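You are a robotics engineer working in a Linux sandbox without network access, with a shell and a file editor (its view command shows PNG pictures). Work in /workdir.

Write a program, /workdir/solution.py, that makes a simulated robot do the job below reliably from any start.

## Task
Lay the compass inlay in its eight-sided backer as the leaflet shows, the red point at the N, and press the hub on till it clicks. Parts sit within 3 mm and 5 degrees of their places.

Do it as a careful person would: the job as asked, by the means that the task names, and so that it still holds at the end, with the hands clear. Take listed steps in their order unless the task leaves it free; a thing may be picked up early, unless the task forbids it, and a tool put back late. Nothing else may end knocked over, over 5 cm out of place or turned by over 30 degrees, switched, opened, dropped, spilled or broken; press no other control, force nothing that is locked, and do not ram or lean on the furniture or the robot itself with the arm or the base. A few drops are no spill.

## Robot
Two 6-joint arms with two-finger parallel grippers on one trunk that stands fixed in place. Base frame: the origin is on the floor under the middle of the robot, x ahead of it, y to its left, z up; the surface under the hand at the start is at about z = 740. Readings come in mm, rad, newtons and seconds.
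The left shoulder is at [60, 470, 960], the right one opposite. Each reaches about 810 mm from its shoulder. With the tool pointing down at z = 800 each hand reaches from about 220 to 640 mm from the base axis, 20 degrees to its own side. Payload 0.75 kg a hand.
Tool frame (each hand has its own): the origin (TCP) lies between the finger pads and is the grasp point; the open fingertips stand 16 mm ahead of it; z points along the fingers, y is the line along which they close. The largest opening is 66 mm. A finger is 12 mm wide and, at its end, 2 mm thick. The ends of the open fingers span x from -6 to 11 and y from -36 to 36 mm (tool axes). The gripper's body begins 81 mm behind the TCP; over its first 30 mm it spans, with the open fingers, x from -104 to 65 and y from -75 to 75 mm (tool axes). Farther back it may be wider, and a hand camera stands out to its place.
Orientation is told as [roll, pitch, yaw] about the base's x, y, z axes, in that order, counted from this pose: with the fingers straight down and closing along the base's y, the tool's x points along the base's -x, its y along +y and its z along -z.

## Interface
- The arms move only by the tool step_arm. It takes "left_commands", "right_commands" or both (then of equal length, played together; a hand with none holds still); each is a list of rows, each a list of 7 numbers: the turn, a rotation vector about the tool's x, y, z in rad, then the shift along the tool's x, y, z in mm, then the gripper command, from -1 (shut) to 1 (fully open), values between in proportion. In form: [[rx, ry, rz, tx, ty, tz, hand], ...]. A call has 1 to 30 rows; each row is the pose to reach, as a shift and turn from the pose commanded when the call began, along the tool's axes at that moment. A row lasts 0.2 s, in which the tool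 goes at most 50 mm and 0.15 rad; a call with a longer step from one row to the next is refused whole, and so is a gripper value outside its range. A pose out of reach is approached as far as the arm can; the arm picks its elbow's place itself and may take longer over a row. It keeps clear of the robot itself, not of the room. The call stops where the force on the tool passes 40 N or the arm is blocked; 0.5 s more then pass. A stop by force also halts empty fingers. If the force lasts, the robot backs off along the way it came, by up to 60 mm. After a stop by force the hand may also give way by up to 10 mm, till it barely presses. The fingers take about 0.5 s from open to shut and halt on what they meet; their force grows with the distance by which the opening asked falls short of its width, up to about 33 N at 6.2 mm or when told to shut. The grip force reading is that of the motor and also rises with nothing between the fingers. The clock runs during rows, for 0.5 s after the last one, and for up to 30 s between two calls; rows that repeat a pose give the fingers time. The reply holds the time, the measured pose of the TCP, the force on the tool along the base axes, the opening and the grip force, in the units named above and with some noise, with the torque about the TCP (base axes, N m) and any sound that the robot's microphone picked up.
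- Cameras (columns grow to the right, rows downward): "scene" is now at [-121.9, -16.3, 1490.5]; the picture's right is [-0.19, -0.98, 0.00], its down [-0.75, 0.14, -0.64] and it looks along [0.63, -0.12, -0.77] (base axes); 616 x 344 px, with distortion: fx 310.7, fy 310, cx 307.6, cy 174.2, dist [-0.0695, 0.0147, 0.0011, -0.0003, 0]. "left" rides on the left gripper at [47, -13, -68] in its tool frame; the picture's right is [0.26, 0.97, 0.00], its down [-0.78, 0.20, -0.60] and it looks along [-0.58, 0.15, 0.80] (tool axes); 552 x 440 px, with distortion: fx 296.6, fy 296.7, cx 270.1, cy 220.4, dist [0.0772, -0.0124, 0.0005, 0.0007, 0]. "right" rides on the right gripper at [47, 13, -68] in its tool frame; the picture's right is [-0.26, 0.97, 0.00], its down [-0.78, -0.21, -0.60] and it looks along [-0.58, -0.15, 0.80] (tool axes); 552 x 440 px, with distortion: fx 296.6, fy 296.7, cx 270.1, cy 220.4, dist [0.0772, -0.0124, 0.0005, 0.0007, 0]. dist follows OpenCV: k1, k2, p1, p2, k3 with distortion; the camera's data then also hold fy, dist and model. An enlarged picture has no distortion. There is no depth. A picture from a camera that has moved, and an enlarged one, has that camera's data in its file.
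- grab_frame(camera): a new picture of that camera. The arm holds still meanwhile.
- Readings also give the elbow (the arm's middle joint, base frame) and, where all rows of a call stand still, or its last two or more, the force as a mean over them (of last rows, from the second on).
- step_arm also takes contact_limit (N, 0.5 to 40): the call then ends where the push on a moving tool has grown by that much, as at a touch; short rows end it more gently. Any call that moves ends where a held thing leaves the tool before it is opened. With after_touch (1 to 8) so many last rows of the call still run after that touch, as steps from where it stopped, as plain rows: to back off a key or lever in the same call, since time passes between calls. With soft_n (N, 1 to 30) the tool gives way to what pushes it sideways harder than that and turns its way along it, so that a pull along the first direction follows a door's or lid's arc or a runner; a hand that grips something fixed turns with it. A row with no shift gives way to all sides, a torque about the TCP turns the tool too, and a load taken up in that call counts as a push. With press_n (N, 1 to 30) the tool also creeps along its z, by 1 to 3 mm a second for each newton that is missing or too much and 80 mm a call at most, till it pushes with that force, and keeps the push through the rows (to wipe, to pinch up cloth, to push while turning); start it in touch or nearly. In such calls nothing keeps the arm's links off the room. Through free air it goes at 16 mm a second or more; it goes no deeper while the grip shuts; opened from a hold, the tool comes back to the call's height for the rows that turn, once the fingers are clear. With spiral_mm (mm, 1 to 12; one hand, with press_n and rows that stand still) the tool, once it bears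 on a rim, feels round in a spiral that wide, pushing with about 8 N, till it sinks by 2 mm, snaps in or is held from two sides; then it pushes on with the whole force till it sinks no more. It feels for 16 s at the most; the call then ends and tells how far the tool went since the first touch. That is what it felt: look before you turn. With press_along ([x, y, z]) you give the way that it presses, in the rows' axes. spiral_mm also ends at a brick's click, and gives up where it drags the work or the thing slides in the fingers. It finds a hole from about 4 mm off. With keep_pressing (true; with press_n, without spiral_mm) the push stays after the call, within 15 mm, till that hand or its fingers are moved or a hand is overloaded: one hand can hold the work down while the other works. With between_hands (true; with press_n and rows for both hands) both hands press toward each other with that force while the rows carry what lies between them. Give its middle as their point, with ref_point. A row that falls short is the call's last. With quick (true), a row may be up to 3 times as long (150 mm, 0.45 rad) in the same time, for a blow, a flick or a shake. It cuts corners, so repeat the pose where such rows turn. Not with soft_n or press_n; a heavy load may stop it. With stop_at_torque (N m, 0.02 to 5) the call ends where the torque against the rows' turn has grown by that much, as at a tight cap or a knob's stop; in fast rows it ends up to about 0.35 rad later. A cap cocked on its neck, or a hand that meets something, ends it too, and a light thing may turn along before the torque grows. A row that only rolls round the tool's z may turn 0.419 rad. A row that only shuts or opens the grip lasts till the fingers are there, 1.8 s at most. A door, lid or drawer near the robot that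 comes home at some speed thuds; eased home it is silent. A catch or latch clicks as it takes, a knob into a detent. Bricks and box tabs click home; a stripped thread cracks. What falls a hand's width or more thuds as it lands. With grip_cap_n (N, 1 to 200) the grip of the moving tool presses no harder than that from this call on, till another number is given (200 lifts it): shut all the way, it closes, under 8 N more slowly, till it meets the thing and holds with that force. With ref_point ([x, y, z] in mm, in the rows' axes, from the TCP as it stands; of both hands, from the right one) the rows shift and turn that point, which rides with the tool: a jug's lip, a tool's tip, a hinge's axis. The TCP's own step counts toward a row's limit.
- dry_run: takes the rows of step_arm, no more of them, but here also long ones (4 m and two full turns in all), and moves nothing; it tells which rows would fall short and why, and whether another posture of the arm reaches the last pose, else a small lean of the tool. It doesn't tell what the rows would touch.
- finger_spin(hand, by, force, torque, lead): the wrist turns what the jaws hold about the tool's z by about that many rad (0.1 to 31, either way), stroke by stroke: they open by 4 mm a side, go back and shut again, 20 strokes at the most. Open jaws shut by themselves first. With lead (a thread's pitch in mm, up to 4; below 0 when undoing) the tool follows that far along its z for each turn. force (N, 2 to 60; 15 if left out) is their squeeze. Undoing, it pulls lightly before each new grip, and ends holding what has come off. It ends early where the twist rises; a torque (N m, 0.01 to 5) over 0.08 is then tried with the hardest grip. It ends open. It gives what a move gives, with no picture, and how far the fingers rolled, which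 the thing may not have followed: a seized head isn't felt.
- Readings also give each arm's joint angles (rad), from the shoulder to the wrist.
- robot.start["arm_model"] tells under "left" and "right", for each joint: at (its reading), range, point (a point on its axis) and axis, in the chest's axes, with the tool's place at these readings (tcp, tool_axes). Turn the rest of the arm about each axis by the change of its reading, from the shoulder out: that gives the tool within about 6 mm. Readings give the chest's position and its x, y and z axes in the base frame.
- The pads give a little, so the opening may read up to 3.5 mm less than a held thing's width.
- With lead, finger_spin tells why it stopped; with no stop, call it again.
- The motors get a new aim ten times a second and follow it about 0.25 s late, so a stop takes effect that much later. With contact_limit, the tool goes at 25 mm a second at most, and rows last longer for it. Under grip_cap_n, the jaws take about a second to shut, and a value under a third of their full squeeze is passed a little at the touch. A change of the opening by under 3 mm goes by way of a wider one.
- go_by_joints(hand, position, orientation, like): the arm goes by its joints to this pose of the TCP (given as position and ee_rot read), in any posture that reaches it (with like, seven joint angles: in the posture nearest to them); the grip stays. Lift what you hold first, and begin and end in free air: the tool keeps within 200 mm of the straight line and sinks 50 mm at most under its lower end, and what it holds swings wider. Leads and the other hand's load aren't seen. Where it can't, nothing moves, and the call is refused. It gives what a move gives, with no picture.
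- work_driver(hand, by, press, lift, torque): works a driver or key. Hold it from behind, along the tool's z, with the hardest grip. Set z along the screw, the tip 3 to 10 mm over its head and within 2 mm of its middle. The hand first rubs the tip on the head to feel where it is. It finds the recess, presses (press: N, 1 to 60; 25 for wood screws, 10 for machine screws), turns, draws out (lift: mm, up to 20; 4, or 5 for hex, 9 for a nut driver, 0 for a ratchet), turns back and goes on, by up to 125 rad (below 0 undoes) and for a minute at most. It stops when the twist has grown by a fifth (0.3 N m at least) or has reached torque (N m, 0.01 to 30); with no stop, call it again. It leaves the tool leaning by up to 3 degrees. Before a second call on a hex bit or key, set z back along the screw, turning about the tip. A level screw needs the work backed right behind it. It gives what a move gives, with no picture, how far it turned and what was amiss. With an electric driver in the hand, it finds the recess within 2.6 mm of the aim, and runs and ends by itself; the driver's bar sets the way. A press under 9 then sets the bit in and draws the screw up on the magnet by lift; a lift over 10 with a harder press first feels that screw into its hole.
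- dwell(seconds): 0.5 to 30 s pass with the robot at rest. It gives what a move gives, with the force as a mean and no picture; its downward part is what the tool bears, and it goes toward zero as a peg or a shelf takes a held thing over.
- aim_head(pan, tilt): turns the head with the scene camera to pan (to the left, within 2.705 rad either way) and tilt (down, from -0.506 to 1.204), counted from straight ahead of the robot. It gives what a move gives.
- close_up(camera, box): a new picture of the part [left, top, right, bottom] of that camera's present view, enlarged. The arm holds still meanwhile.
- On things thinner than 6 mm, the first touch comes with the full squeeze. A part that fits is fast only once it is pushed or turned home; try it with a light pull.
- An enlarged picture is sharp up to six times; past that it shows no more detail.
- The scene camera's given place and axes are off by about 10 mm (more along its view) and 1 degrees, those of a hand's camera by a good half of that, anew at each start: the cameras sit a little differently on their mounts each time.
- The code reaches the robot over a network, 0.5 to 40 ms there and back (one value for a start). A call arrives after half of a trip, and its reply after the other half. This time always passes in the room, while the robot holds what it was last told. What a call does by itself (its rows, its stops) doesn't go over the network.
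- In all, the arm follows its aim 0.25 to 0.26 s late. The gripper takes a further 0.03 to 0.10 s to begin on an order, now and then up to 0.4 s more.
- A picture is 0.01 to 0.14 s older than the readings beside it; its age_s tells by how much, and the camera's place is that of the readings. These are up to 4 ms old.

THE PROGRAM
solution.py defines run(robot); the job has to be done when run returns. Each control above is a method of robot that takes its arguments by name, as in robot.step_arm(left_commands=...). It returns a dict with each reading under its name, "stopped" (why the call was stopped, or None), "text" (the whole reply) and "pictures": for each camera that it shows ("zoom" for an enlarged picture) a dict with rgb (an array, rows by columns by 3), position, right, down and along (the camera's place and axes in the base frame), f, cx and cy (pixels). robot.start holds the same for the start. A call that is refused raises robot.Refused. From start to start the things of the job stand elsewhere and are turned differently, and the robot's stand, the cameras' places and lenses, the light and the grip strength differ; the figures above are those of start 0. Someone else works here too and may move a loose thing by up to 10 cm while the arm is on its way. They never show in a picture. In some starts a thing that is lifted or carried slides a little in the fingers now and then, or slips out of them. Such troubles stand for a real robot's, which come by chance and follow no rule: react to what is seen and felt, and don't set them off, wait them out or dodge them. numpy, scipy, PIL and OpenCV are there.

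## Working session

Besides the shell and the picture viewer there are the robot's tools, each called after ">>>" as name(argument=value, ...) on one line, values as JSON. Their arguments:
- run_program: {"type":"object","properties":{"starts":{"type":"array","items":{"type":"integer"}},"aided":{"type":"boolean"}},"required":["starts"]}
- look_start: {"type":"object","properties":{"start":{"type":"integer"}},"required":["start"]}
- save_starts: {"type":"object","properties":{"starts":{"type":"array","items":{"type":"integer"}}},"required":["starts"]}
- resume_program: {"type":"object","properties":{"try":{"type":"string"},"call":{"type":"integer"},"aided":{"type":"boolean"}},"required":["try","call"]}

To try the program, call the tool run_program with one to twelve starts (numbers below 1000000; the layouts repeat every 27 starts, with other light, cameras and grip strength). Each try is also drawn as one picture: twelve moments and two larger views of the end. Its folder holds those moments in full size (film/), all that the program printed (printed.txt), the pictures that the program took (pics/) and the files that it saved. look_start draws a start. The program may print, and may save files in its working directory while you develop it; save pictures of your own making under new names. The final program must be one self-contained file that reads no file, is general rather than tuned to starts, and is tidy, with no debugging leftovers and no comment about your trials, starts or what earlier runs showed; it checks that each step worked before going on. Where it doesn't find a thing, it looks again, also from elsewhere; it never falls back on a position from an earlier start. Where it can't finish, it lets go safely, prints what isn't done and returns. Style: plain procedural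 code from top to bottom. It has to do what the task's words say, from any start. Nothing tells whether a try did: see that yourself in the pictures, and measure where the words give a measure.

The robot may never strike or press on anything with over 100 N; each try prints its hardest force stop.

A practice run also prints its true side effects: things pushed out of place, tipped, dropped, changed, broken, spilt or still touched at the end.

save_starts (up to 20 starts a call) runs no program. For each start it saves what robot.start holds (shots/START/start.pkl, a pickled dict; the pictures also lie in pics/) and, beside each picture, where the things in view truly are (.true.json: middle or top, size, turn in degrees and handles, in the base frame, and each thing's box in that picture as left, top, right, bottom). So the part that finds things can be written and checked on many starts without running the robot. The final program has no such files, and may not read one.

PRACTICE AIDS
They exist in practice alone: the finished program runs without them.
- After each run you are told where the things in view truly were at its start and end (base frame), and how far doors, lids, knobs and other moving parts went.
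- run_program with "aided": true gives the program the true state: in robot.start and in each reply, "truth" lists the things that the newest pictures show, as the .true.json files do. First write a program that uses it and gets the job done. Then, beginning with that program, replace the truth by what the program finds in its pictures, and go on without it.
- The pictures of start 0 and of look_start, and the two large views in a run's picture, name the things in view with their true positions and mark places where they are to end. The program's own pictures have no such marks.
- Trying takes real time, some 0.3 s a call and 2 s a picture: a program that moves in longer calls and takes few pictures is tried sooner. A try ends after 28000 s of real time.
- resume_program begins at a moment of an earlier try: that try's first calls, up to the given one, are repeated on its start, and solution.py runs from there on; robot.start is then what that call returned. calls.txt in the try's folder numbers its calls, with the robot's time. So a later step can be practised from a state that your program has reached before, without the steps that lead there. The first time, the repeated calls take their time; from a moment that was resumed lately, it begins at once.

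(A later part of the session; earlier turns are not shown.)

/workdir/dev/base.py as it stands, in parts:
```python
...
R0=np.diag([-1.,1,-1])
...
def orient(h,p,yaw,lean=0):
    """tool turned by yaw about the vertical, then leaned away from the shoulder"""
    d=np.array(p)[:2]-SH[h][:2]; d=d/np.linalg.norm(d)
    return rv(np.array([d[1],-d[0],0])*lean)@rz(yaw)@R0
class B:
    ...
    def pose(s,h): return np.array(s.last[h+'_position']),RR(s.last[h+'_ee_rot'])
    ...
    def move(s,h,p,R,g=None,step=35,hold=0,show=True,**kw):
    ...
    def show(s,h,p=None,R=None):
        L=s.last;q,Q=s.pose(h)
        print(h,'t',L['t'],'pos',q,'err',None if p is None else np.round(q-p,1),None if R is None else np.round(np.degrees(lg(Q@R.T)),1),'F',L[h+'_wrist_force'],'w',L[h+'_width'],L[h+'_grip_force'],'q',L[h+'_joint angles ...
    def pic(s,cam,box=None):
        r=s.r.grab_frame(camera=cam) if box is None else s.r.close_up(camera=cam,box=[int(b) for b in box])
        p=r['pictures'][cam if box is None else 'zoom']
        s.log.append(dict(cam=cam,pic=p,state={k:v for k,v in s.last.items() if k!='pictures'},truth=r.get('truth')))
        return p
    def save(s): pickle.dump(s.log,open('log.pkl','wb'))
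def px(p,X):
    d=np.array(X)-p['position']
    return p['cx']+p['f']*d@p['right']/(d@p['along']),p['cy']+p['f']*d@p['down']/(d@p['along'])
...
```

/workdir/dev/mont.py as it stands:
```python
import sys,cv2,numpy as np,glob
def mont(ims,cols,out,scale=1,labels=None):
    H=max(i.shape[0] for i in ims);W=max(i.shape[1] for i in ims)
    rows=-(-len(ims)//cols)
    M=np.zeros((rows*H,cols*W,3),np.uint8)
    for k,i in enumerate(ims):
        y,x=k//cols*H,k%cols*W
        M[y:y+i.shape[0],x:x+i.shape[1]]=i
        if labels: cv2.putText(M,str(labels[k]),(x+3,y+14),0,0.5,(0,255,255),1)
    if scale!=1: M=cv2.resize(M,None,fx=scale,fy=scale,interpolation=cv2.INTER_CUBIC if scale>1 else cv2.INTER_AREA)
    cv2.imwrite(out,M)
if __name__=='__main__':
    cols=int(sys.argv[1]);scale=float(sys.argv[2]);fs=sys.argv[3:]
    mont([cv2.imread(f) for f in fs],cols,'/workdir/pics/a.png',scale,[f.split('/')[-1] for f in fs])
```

View /workdir/pics/a.png

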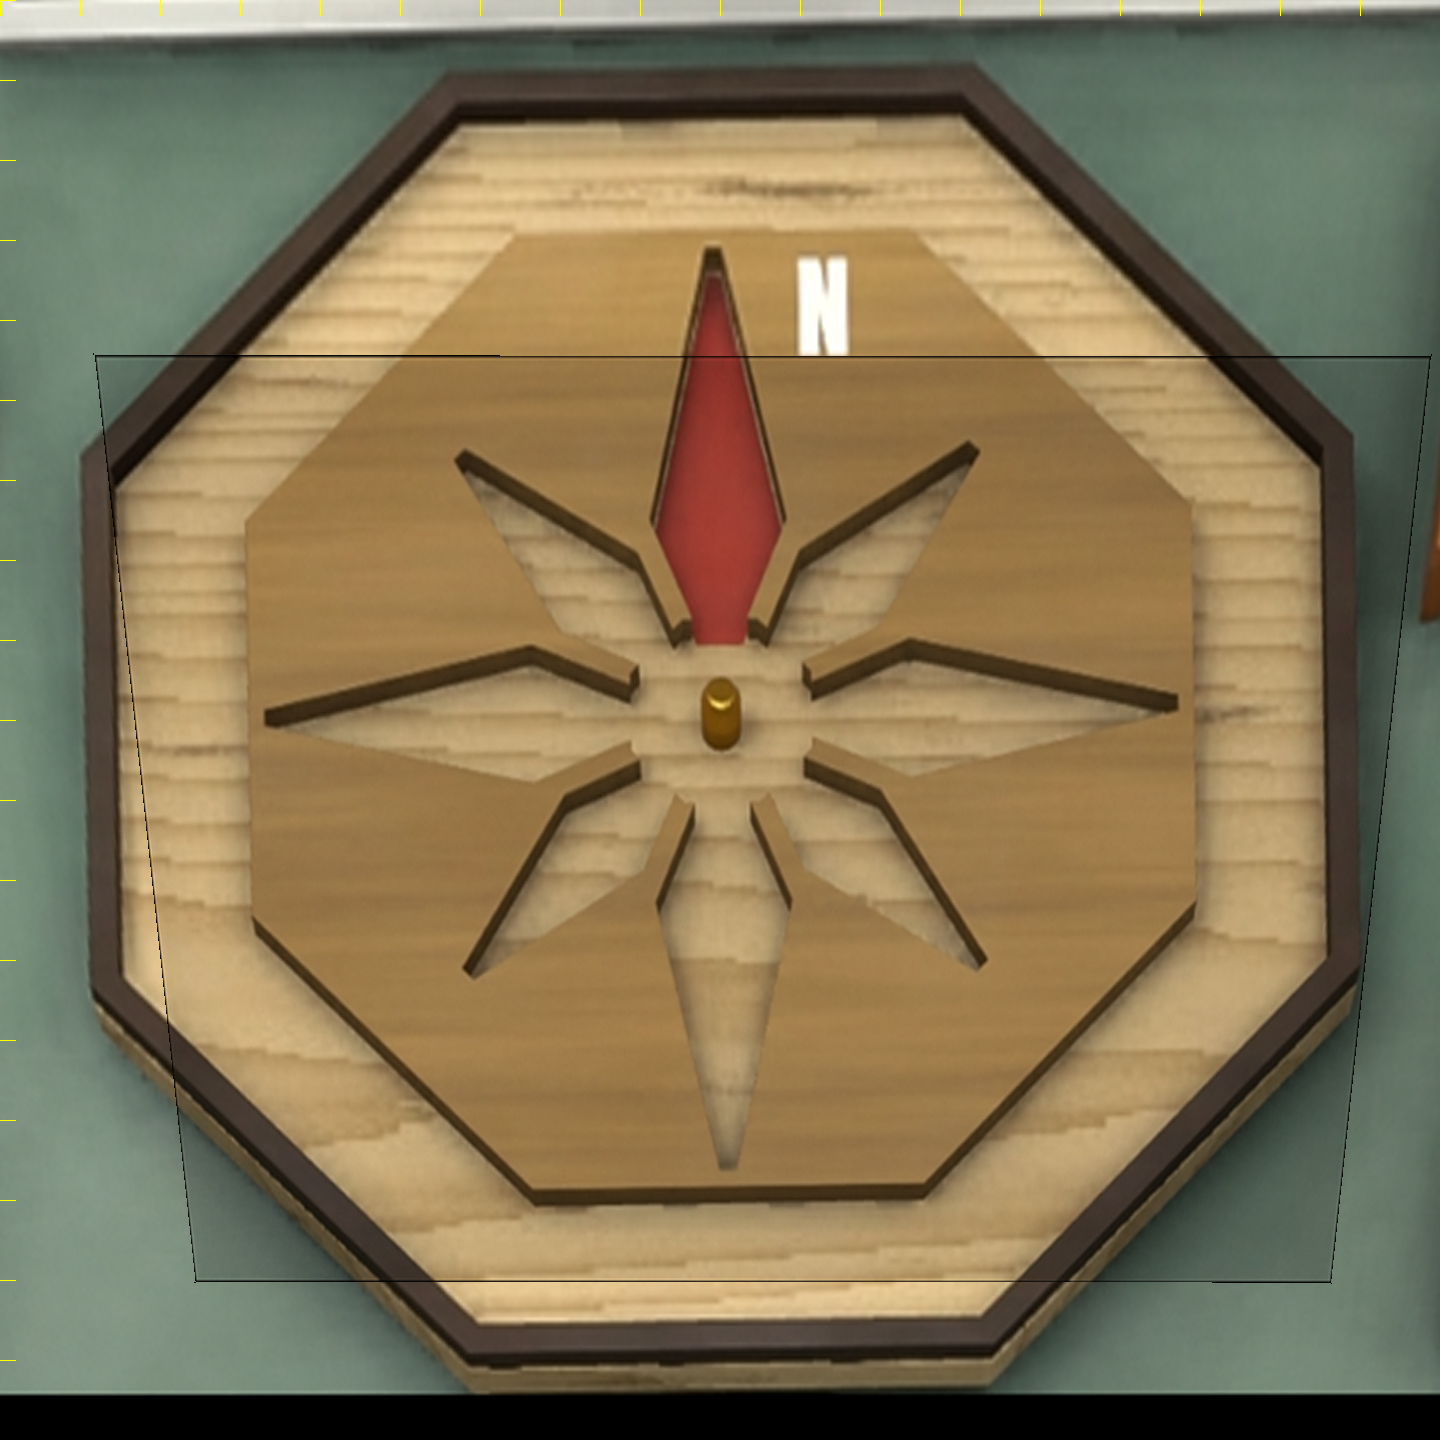

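```bash
cd /workdir; cat > solution.py <<'EOF'
import sys; sys.path.insert(0,'/workdir/dev')
from base import *
np.set_printoptions(suppress=True)
def run(robot):
    b=B(robot)
    b.move('left',[330,420,1050],R0)
    b.move('right',[330,-420,1050],R0)
    robot.aim_head(pan=0,tilt=0.8)
    sc=b.pic('scene')
    def zoom(X,w):
        u,v=px(sc,X); return b.pic('scene',[u-w*1.79,v-w,u+w*1.79,v+w])
    h='right'
    p=[435,0,850];R=orient(h,p,-1.57,0.15)
    b.move(h,p,R,g=-1)
    b.move(h,[438,0,790],R); b.pic(h)
    b.move(h,[438,0,745],R,step=4); b.pic(h); zoom([500,0,760],42)
    for k in range(1,5):
        b.last=robot.step_arm(right_commands=[[0,0,0,*(R.T@np.array([-4.*i,0,0])),-1] for i in range(1,7)]); b.show(h)
    b.pic(h); zoom([500,0,760],42)
    q,_=b.pose(h)
    b.move(h,q+[0,0,80],R)
    b.move('right',[330,-420,1050],R0)
    zoom([500,0,760],50)
    b.save()
EOF
```

```text
(no output)
```

>>> run_program(starts=[0])

```text
start 0: the program ran to its end; ended at 24 s after 19 calls; force stops 0; side effects: none; picture: runs/005_start0/film.png
truly, at the start (base frame, mm): north point middle [675.0, 211.0, 751.0], turned -83.0 degrees; long point middle [564.0, 268.0, 751.0], turned -93.0 degrees; long point middle [745.0, 279.0, 751.0], turned -95.0 degrees; long point middle [560.0, 447.0, 751.0], turned -107.0 degrees; short point middle [456.0, 222.0, 751.0], turned -113.0 degrees; short point middle [507.0, 319.0, 751.0], turned 92.0 degrees; short point middle [350.0, 299.0, 751.0], turned -4.0 degrees; short point middle [456.0, 415.0, 751.0], turned -94.0 degrees; brown border piece middle [455.0, -208.0, 751.0], turned 167.0 degrees; orange border piece middle [715.0, -280.0, 751.0], turned -2.0 degrees; brown border piece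 middle [492.0, -368.0, 751.0], turned -1.0 degrees; orange border piece middle [639.0, -431.0, 751.0], turned 31.0 degrees; brown border piece middle [405.0, -283.0, 751.0], turned 11.0 degrees; orange border piece middle [654.0, -202.0, 751.0], turned -8.0 degrees; brown border piece middle [657.0, -342.0, 751.0], turned 3.0 degrees; orange border piece middle [336.0, -387.0, 751.0], turned -161.0 degrees
truly, at the end (base frame, mm): north point middle [675.0, 211.0, 751.0], turned -83.0 degrees; long point middle [564.0, 268.0, 751.0], turned -93.0 degrees; long point middle [745.0, 279.0, 751.0], turned -95.0 degrees; long point middle [560.0, 447.0, 751.0], turned -107.0 degrees; short point middle [456.0, 222.0, 751.0], turned -113.0 degrees; short point middle [507.0, 319.0, 751.0], turned 92.0 degrees; short point middle [350.0, 299.0, 751.0], turned -4.0 degrees; short point middle [456.0, 415.0, 751.0], turned -94.0 degrees; brown border piece middle [455.0, -208.0, 751.0], turned 167.0 degrees; orange border piece middle [715.0, -280.0, 751.0], turned -2.0 degrees; brown border piece middle [492.0, -368.0, 751.0], turned -1.0 degrees; orange border piece middle [639.0, -431.0, 751.0], turned 31.0 degrees; brown border piece middle [405.0, -283.0, 751.0], turned 11.0 degrees; orange border piece middle [654.0, -202.0, 751.0], turned -8.0 degrees; brown border piece middle [657.0, -342.0, 751.0], turned 3.0 degrees; orange border piece middle [336.0, -387.0, 751.0], turned -161.0 degrees
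left t 1.9 pos [ 333.3  419.7 1048.4] err [ 3.3 -0.3 -1.6] [-0.3 -0.1  0.2] F [2.4, -0.2, 1.0] w 66.0 0.1 q [0.178, -0.269, 0.0, 1.895, 0.005, 1.511, 0.18] None []
right t 3.9 pos [ 332.4 -418.7 1048.5] err [ 2.4  1.3 -1.5] [ 0.2 -0.3 -0.2] F [1.9, 0.8, -0.1] w 65.7 0.0 q [0.183, -0.272, 0.0, 1.899, 0.003, 1.511, 0.185] None []
right t 8.5 pos [430.4  -1.9 850.3] err [-4.6 -1.9  0.3] [-0.4  0.1  0.6] F [-4.5, -4.8, -0.7] w 0.0 25.9 q [0.902, 0.904, 0.0, 0.836, -0.002, 1.257, 2.463] None []
right t 9.4 pos [438.9   0.4 792.8] err [0.9 0.4 2.8] [ 0.  -0.2  0. ] F [-0.8, -1.1, 0.9] w 0.0 26.0 q [0.894, 1.002, 0.0, 0.843, -0.002, 1.143, 2.463] None []
right t 12.4 pos [442.6   5.9 764.8] err [ 4.6  5.9 19.8] [ 1.4 -0.9 -0.3] F [-6.9, -7.6, 20.4] w 0.0 25.2 q [0.894, 1.056, 0.0, 0.836, 0.003, 1.072, 2.466] None []
right t 14.1 pos [436.1   2.4 764.7] err None None F [7.6, 4.8, 13.6] w 0.0 25.4 q [0.901, 0.998, 0.0, 0.953, -0.005, 0.983, 2.496] None []
right t 15.9 pos [420.5  -2.2 765.1] err None None F [8.2, 1.9, 14.5] w 0.0 25.8 q [0.918, 0.944, 0.0, 1.065, -0.016, 0.927, 2.534] None []
right t 17.6 pos [411.1  -6.3 765.4] err None None F [15.4, 8.5, 10.0] w 0.0 25.1 q [0.93, 0.901, 0.0, 1.154, -0.03, 0.864, 2.574] None []
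right t 19.3 pos [398.5 -13.  765.4] err None None F [17.9, 6.3, 11.8] w 0.0 25.3 q [0.944, 0.859, 0.0, 1.239, -0.045, 0.824, 2.618] None []
right t 20.5 pos [341.1   1.4 805.6] err [-57.4  14.4 -39.8] [-4.4  3.9  4.4] F [0.6, 0.6, -0.8] w 0.0 25.4 q [1.03, 0.829, 0.0, 1.129, 0.009, 1.134, 2.52] None []
right t 23.8 pos [ 328.7 -423.3 1046.4] err [-1.3 -3.3 -3.6] [ 2.2  0.3 -0.7] F [0.4, 0.2, -1.5] w 0.0 25.4 q [0.145, -0.283, 0.0, 1.916, 0.038, 1.508, 0.154] None []
```

```bash
cd /workdir; python3 dev/mont.py 3 1 $(ls runs/005_start0/pics/*.png | tail -n +5)
```

```text
(no output)
```

View /workdir/pics/a.png

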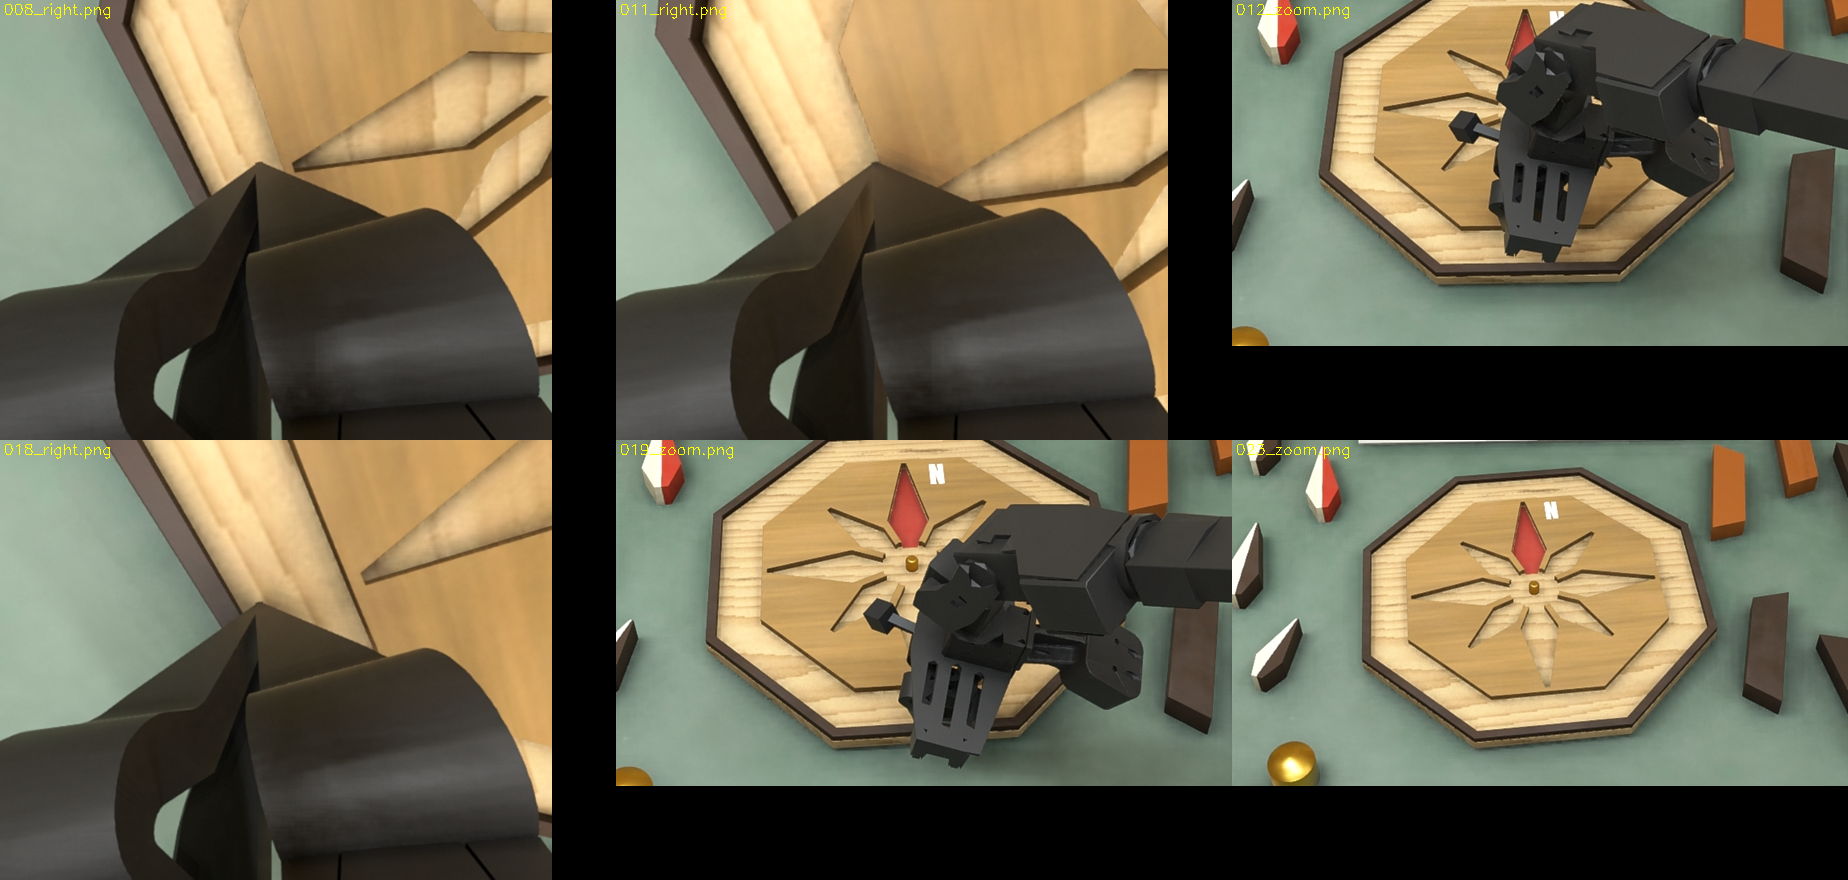

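```bash
cd /workdir; cat > solution.py <<'EOF'
import sys; sys.path.insert(0,'/workdir/dev')
from base import *
np.set_printoptions(suppress=True)
def run(robot):
    b=B(robot)
    b.move('left',[330,420,1050],R0)
    b.move('right',[330,-420,1050],R0)
    robot.aim_head(pan=0,tilt=0.8)
    sc=b.pic('scene')
    def zoom(X,w):
        u,v=px(sc,X); return b.pic('scene',[u-w*1.79,v-w,u+w*1.79,v+w])
    zoom([573,12,750],42);zoom([573,12,750],29)
    zoom([560,270,750],60);zoom([560,-270,750],60);zoom([560,0,750],90)
    h='left'
    for c in ([560,268],[350,299],[350,170]):
      for yaw in (-2.2,-0.7,0.8):
        p=[*c,810];R=orient(h,p,yaw,0.0)
        p=np.array(p)+R@[25,0,0]
        b.move(h,p,R,show=False);b.move(h,p,R);b.pic(h)
    b.move(h,[400,200,900],R)
    for p,yaw,lean in (([470,100,900],-0.7,0.1),([500,60,840],-0.7,0.3),([500,60,840],-1.9,0.3),([520,50,860],-3.2,0.45),([560,20,810],-3.3,0.6)):
        b.move(h,p,orient(h,p,yaw,lean)); b.pic(h)
    b.move(h,[400,200,900],orient(h,p,-2,0))
    b.move(h,[330,420,1050],R0)
    h='right'
    b.move(h,[400,-300,900],R0)
    for c in ([336,-387],[455,-208]):
      for yaw in (2.2,0.7,-0.8):
        p=[*c,830];R=orient(h,p,yaw,0.0)
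        p=np.array(p)+R@[40,0,0]
        b.move(h,p,R,show=False);b.move(h,p,R);b.pic(h)
    b.save()
EOF
```

```text
(no output)
```

>>> run_program(starts=[0], aided=true)

```text
start 0: the program ran to its end; ended at 90 s after 68 calls; force stops 0; side effects: none; picture: runs/006_start0/film.png
truly, at the start (base frame, mm): north point middle [675.0, 211.0, 751.0], turned -83.0 degrees; long point middle [564.0, 268.0, 751.0], turned -93.0 degrees; long point middle [745.0, 279.0, 751.0], turned -95.0 degrees; long point middle [560.0, 447.0, 751.0], turned -107.0 degrees; short point middle [456.0, 222.0, 751.0], turned -113.0 degrees; short point middle [507.0, 319.0, 751.0], turned 92.0 degrees; short point middle [350.0, 299.0, 751.0], turned -4.0 degrees; short point middle [456.0, 415.0, 751.0], turned -94.0 degrees; brown border piece middle [455.0, -208.0, 751.0], turned 167.0 degrees; orange border piece middle [715.0, -280.0, 751.0], turned -2.0 degrees; brown border piece middle [492.0, -368.0, 751.0], turned -1.0 degrees; orange border piece middle [639.0, -431.0, 751.0], turned 31.0 degrees; brown border piece middle [405.0, -283.0, 751.0], turned 11.0 degrees; orange border piece middle [654.0, -202.0, 751.0], turned -8.0 degrees; brown border piece middle [657.0, -342.0, 751.0], turned 3.0 degrees; orange border piece middle [336.0, -387.0, 751.0], turned -161.0 degrees
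truly, at the end (base frame, mm): north point middle [675.0, 211.0, 751.0], turned -83.0 degrees; long point middle [564.0, 268.0, 751.0], turned -93.0 degrees; long point middle [745.0, 279.0, 751.0], turned -95.0 degrees; long point middle [560.0, 447.0, 751.0], turned -107.0 degrees; short point middle [456.0, 222.0, 751.0], turned -113.0 degrees; short point middle [507.0, 319.0, 751.0], turned 92.0 degrees; short point middle [350.0, 299.0, 751.0], turned -4.0 degrees; short point middle [456.0, 415.0, 751.0], turned -94.0 degrees; brown border piece middle [455.0, -208.0, 751.0], turned 167.0 degrees; orange border piece middle [715.0, -280.0, 751.0], turned -2.0 degrees; brown border piece middle [492.0, -368.0, 751.0], turned -1.0 degrees; orange border piece middle [639.0, -431.0, 751.0], turned 31.0 degrees; brown border piece middle [405.0, -283.0, 751.0], turned 11.0 degrees; orange border piece middle [654.0, -202.0, 751.0], turned -8.0 degrees; brown border piece middle [657.0, -342.0, 751.0], turned 3.0 degrees; orange border piece middle [336.0, -387.0, 751.0], turned -161.0 degrees
-0.002, 0.883, 1.669] None []
left t 45.6 pos [397.1 201.1 888. ] err [ -2.9   1.1 -12. ] [1.  1.1 0.2] F [0.3, 0.1, -2.7] w 66.0 0.1 q [0.674, 0.377, 0.0, 1.639, 0.0, 1.152, 1.475] None []
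left t 48.5 pos [472.4  99.5 913.2] err [ 2.4 -0.5 13.2] [-1.  -0.8  0.2] F [-4.3, 3.9, -1.3] w 66.0 0.1 q [0.731, 0.672, 0.0, 1.052, 0.002, 1.295, 0.033] None []
left t 49.7 pos [500.5  57.8 845.4] err [ 0.5 -2.2  5.4] [-0.   0.1 -0.4] F [0.4, 0.2, -0.2] w 66.0 0.1 q [0.75, 0.806, 0.0, 1.065, 0.003, 0.972, 0.042] None []
left t 52.2 pos [499.3  59.8 835.9] err [-0.7 -0.2 -4.1] [0.1 0.  0.4] F [-2.0, 2.9, 0.5] w 66.0 0.0 q [0.752, 0.81, 0.0, 1.089, -0.003, 0.944, -1.14] None []
left t 55.0 pos [517.4  49.8 842.7] err [ -2.6  -0.2 -17.3] [ 1.1  0.8 -0.5] F [3.8, -4.2, -0.5] w 66.0 0.0 q [0.744, 0.798, 0.0, 1.121, -0.003, 0.796, -2.466] None []
left t 55.9 pos [559.8  21.  825.9] err [-0.2  1.  15.9] [-0.5 -0.3  0.2] F [-3.9, 3.2, 0.8] w 66.0 0.0 q [0.731, 0.927, 0.0, 0.993, 0.002, 0.611, -2.566] None []
left t 58.7 pos [403.4 197.6 890.9] err [ 3.4 -2.4 -9.1] [-0.2 -0.5 -0.4] F [2.7, -2.4, -1.2] w 66.0 0.0 q [0.672, 0.374, 0.0, 1.635, -0.003, 1.124, -1.335] None []
left t 62.4 pos [ 325.8  423.  1047.7] err [-4.2  3.  -2.3] [-0.9  0.7 -0.1] F [0.4, 0.3, -1.3] w 66.0 0.0 q [0.162, -0.286, 0.0, 1.915, 0.017, 1.524, 0.159] None []
right t 64.1 pos [ 395.7 -302.6  901.6] err [-4.3 -2.6  1.6] [-0.1  0.5  0.3] F [-2.2, -0.2, 0.6] w 65.7 0.1 q [0.461, 0.183, 0.0, 1.885, 0.003, 1.084, 0.454] None []
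right t 68.8 pos [ 358.8 -419.1  826.6] err [-0.7  0.2 -3.4] [-0.   0.3  0.3] F [1.9, 0.4, -1.6] w 65.7 0.1 q [0.169, 0.145, 0.0, 2.258, 0.0, 0.744, -2.035] None []
right t 72.5 pos [ 304.1 -412.4  830.7] err [-1.3  0.4  0.7] [-0.1  0.1 -0.1] F [0.0, -0.7, -1.5] w 65.7 0.1 q [0.234, -0.003, 0.0, 2.447, -0.003, 0.702, -0.463] None []
right t 76.2 pos [ 308.  -358.5  829.7] err [-0.1 -0.2 -0.3] [0.1 0.1 0.1] F [-2.4, -1.4, 0.8] w 65.7 0.0 q [0.422, 0.054, 0.0, 2.374, 0.003, 0.714, 1.216] None []
right t 82.2 pos [ 479.9 -240.2  829.5] err [ 1.4  0.1 -0.5] [-0.2 -0.   0.2] F [-0.7, 0.0, 0.8] w 65.7 0.1 q [0.503, 0.592, 0.0, 1.487, -0.003, 1.063, -1.702] None []
right t 85.9 pos [ 423.7 -232.5  830.2] err [-0.7  1.3  0.2] [0.  0.  0.2] F [2.9, 2.1, -1.4] w 65.7 0.1 q [0.579, 0.466, 0.0, 1.712, -0.002, 0.963, -0.124] None []
right t 89.6 pos [ 427.3 -180.8  829.7] err [ 0.2 -1.5 -0.3] [ 0.1 -0.1 -0.2] F [-2.7, -1.6, 0.5] w 65.7 0.1 q [0.667, 0.559, 0.0, 1.55, 0.002, 1.031, 1.468] None []
```

```bash
cd /workdir; ls runs/006_start0/pics/*.png; python3 dev/mont.py 3 1.1 $(ls runs/006_start0/pics/*left.png | tail -n +2 | head -12)
```

```text
runs/006_start0/pics/000_left.png
runs/006_start0/pics/000_right.png
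runs/006_start0/pics/000_scene.png
runs/006_start0/pics/005_scene.png
runs/006_start0/pics/006_zoom.png
runs/006_start0/pics/007_zoom.png
runs/006_start0/pics/008_zoom.png
runs/006_start0/pics/009_zoom.png
runs/006_start0/pics/010_zoom.png
runs/006_start0/pics/013_left.png
runs/006_start0/pics/017_left.png
runs/006_start0/pics/020_left.png
runs/006_start0/pics/024_left.png
runs/006_start0/pics/027_left.png
runs/006_start0/pics/031_left.png
runs/006_start0/pics/035_left.png
runs/006_start0/pics/038_left.png
runs/006_start0/pics/042_left.png
runs/006_start0/pics/045_left.png
runs/006_start0/pics/048_left.png
runs/006_start0/pics/050_left.png
runs/006_start0/pics/053_left.png
runs/006_start0/pics/055_left.png
runs/006_start0/pics/063_right.png
runs/006_start0/pics/066_right.png
runs/006_start0/pics/070_right.png
runs/006_start0/pics/074_right.png
runs/006_start0/pics/077_right.png
runs/006_start0/pics/081_right.png
```

View /workdir/pics/a.png

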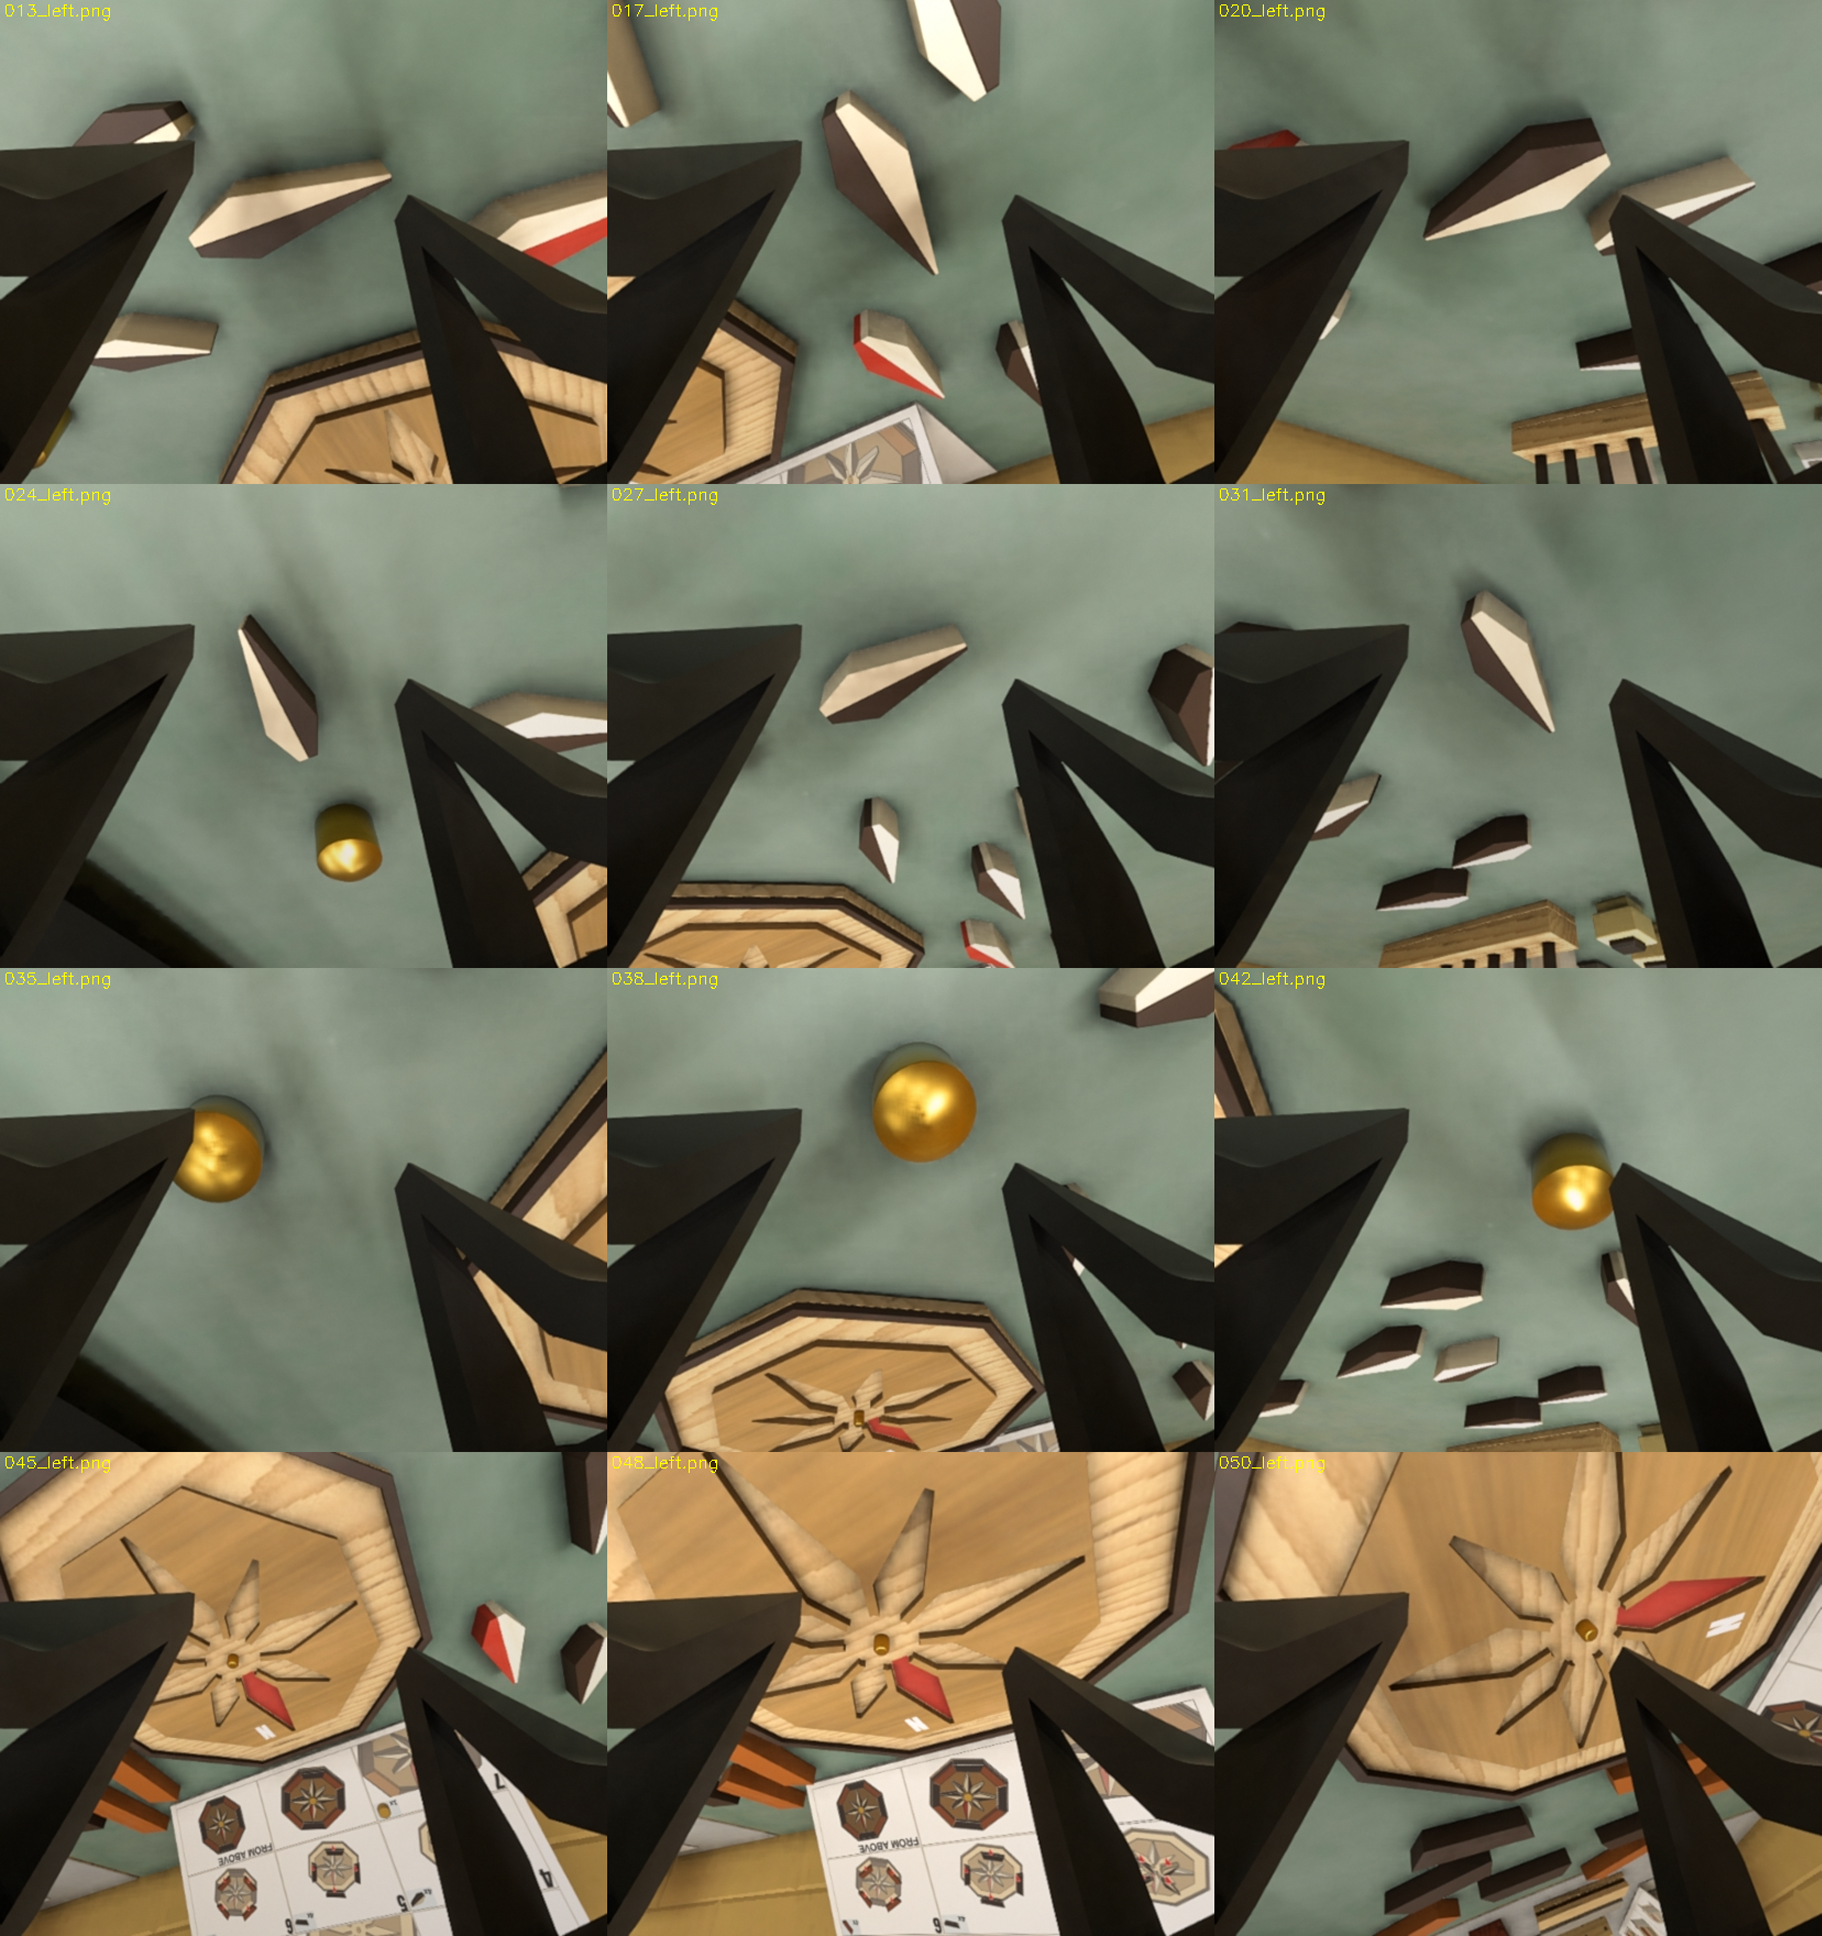

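```bash
cd /workdir; python3 -c "
import sys; sys.path.insert(0,'dev')
from mont import *
d='runs/006_start0/pics/'
def c(n,x,y,w,h,s): return cv2.resize(cv2.imread(d+n+'.png')[y:y+h,x:x+w],None,fx=s,fy=s,interpolation=cv2.INTER_CUBIC)
mont([c('013_left',160,110,200,150,3),c('017_left',150,70,200,190,3),c('020_left',180,90,200,150,3),c('017_left',190,250,150,120,4),c('042_left',120,250,150,150,4),c('024_left',250,270,120,110,5),c('055_left',150,20,200,190,3),c('066_right',130,20,300,280,2),c('077_right',130,20,300,280,2)],3,'pics/a.png')
"
```

```text
(no output)
```

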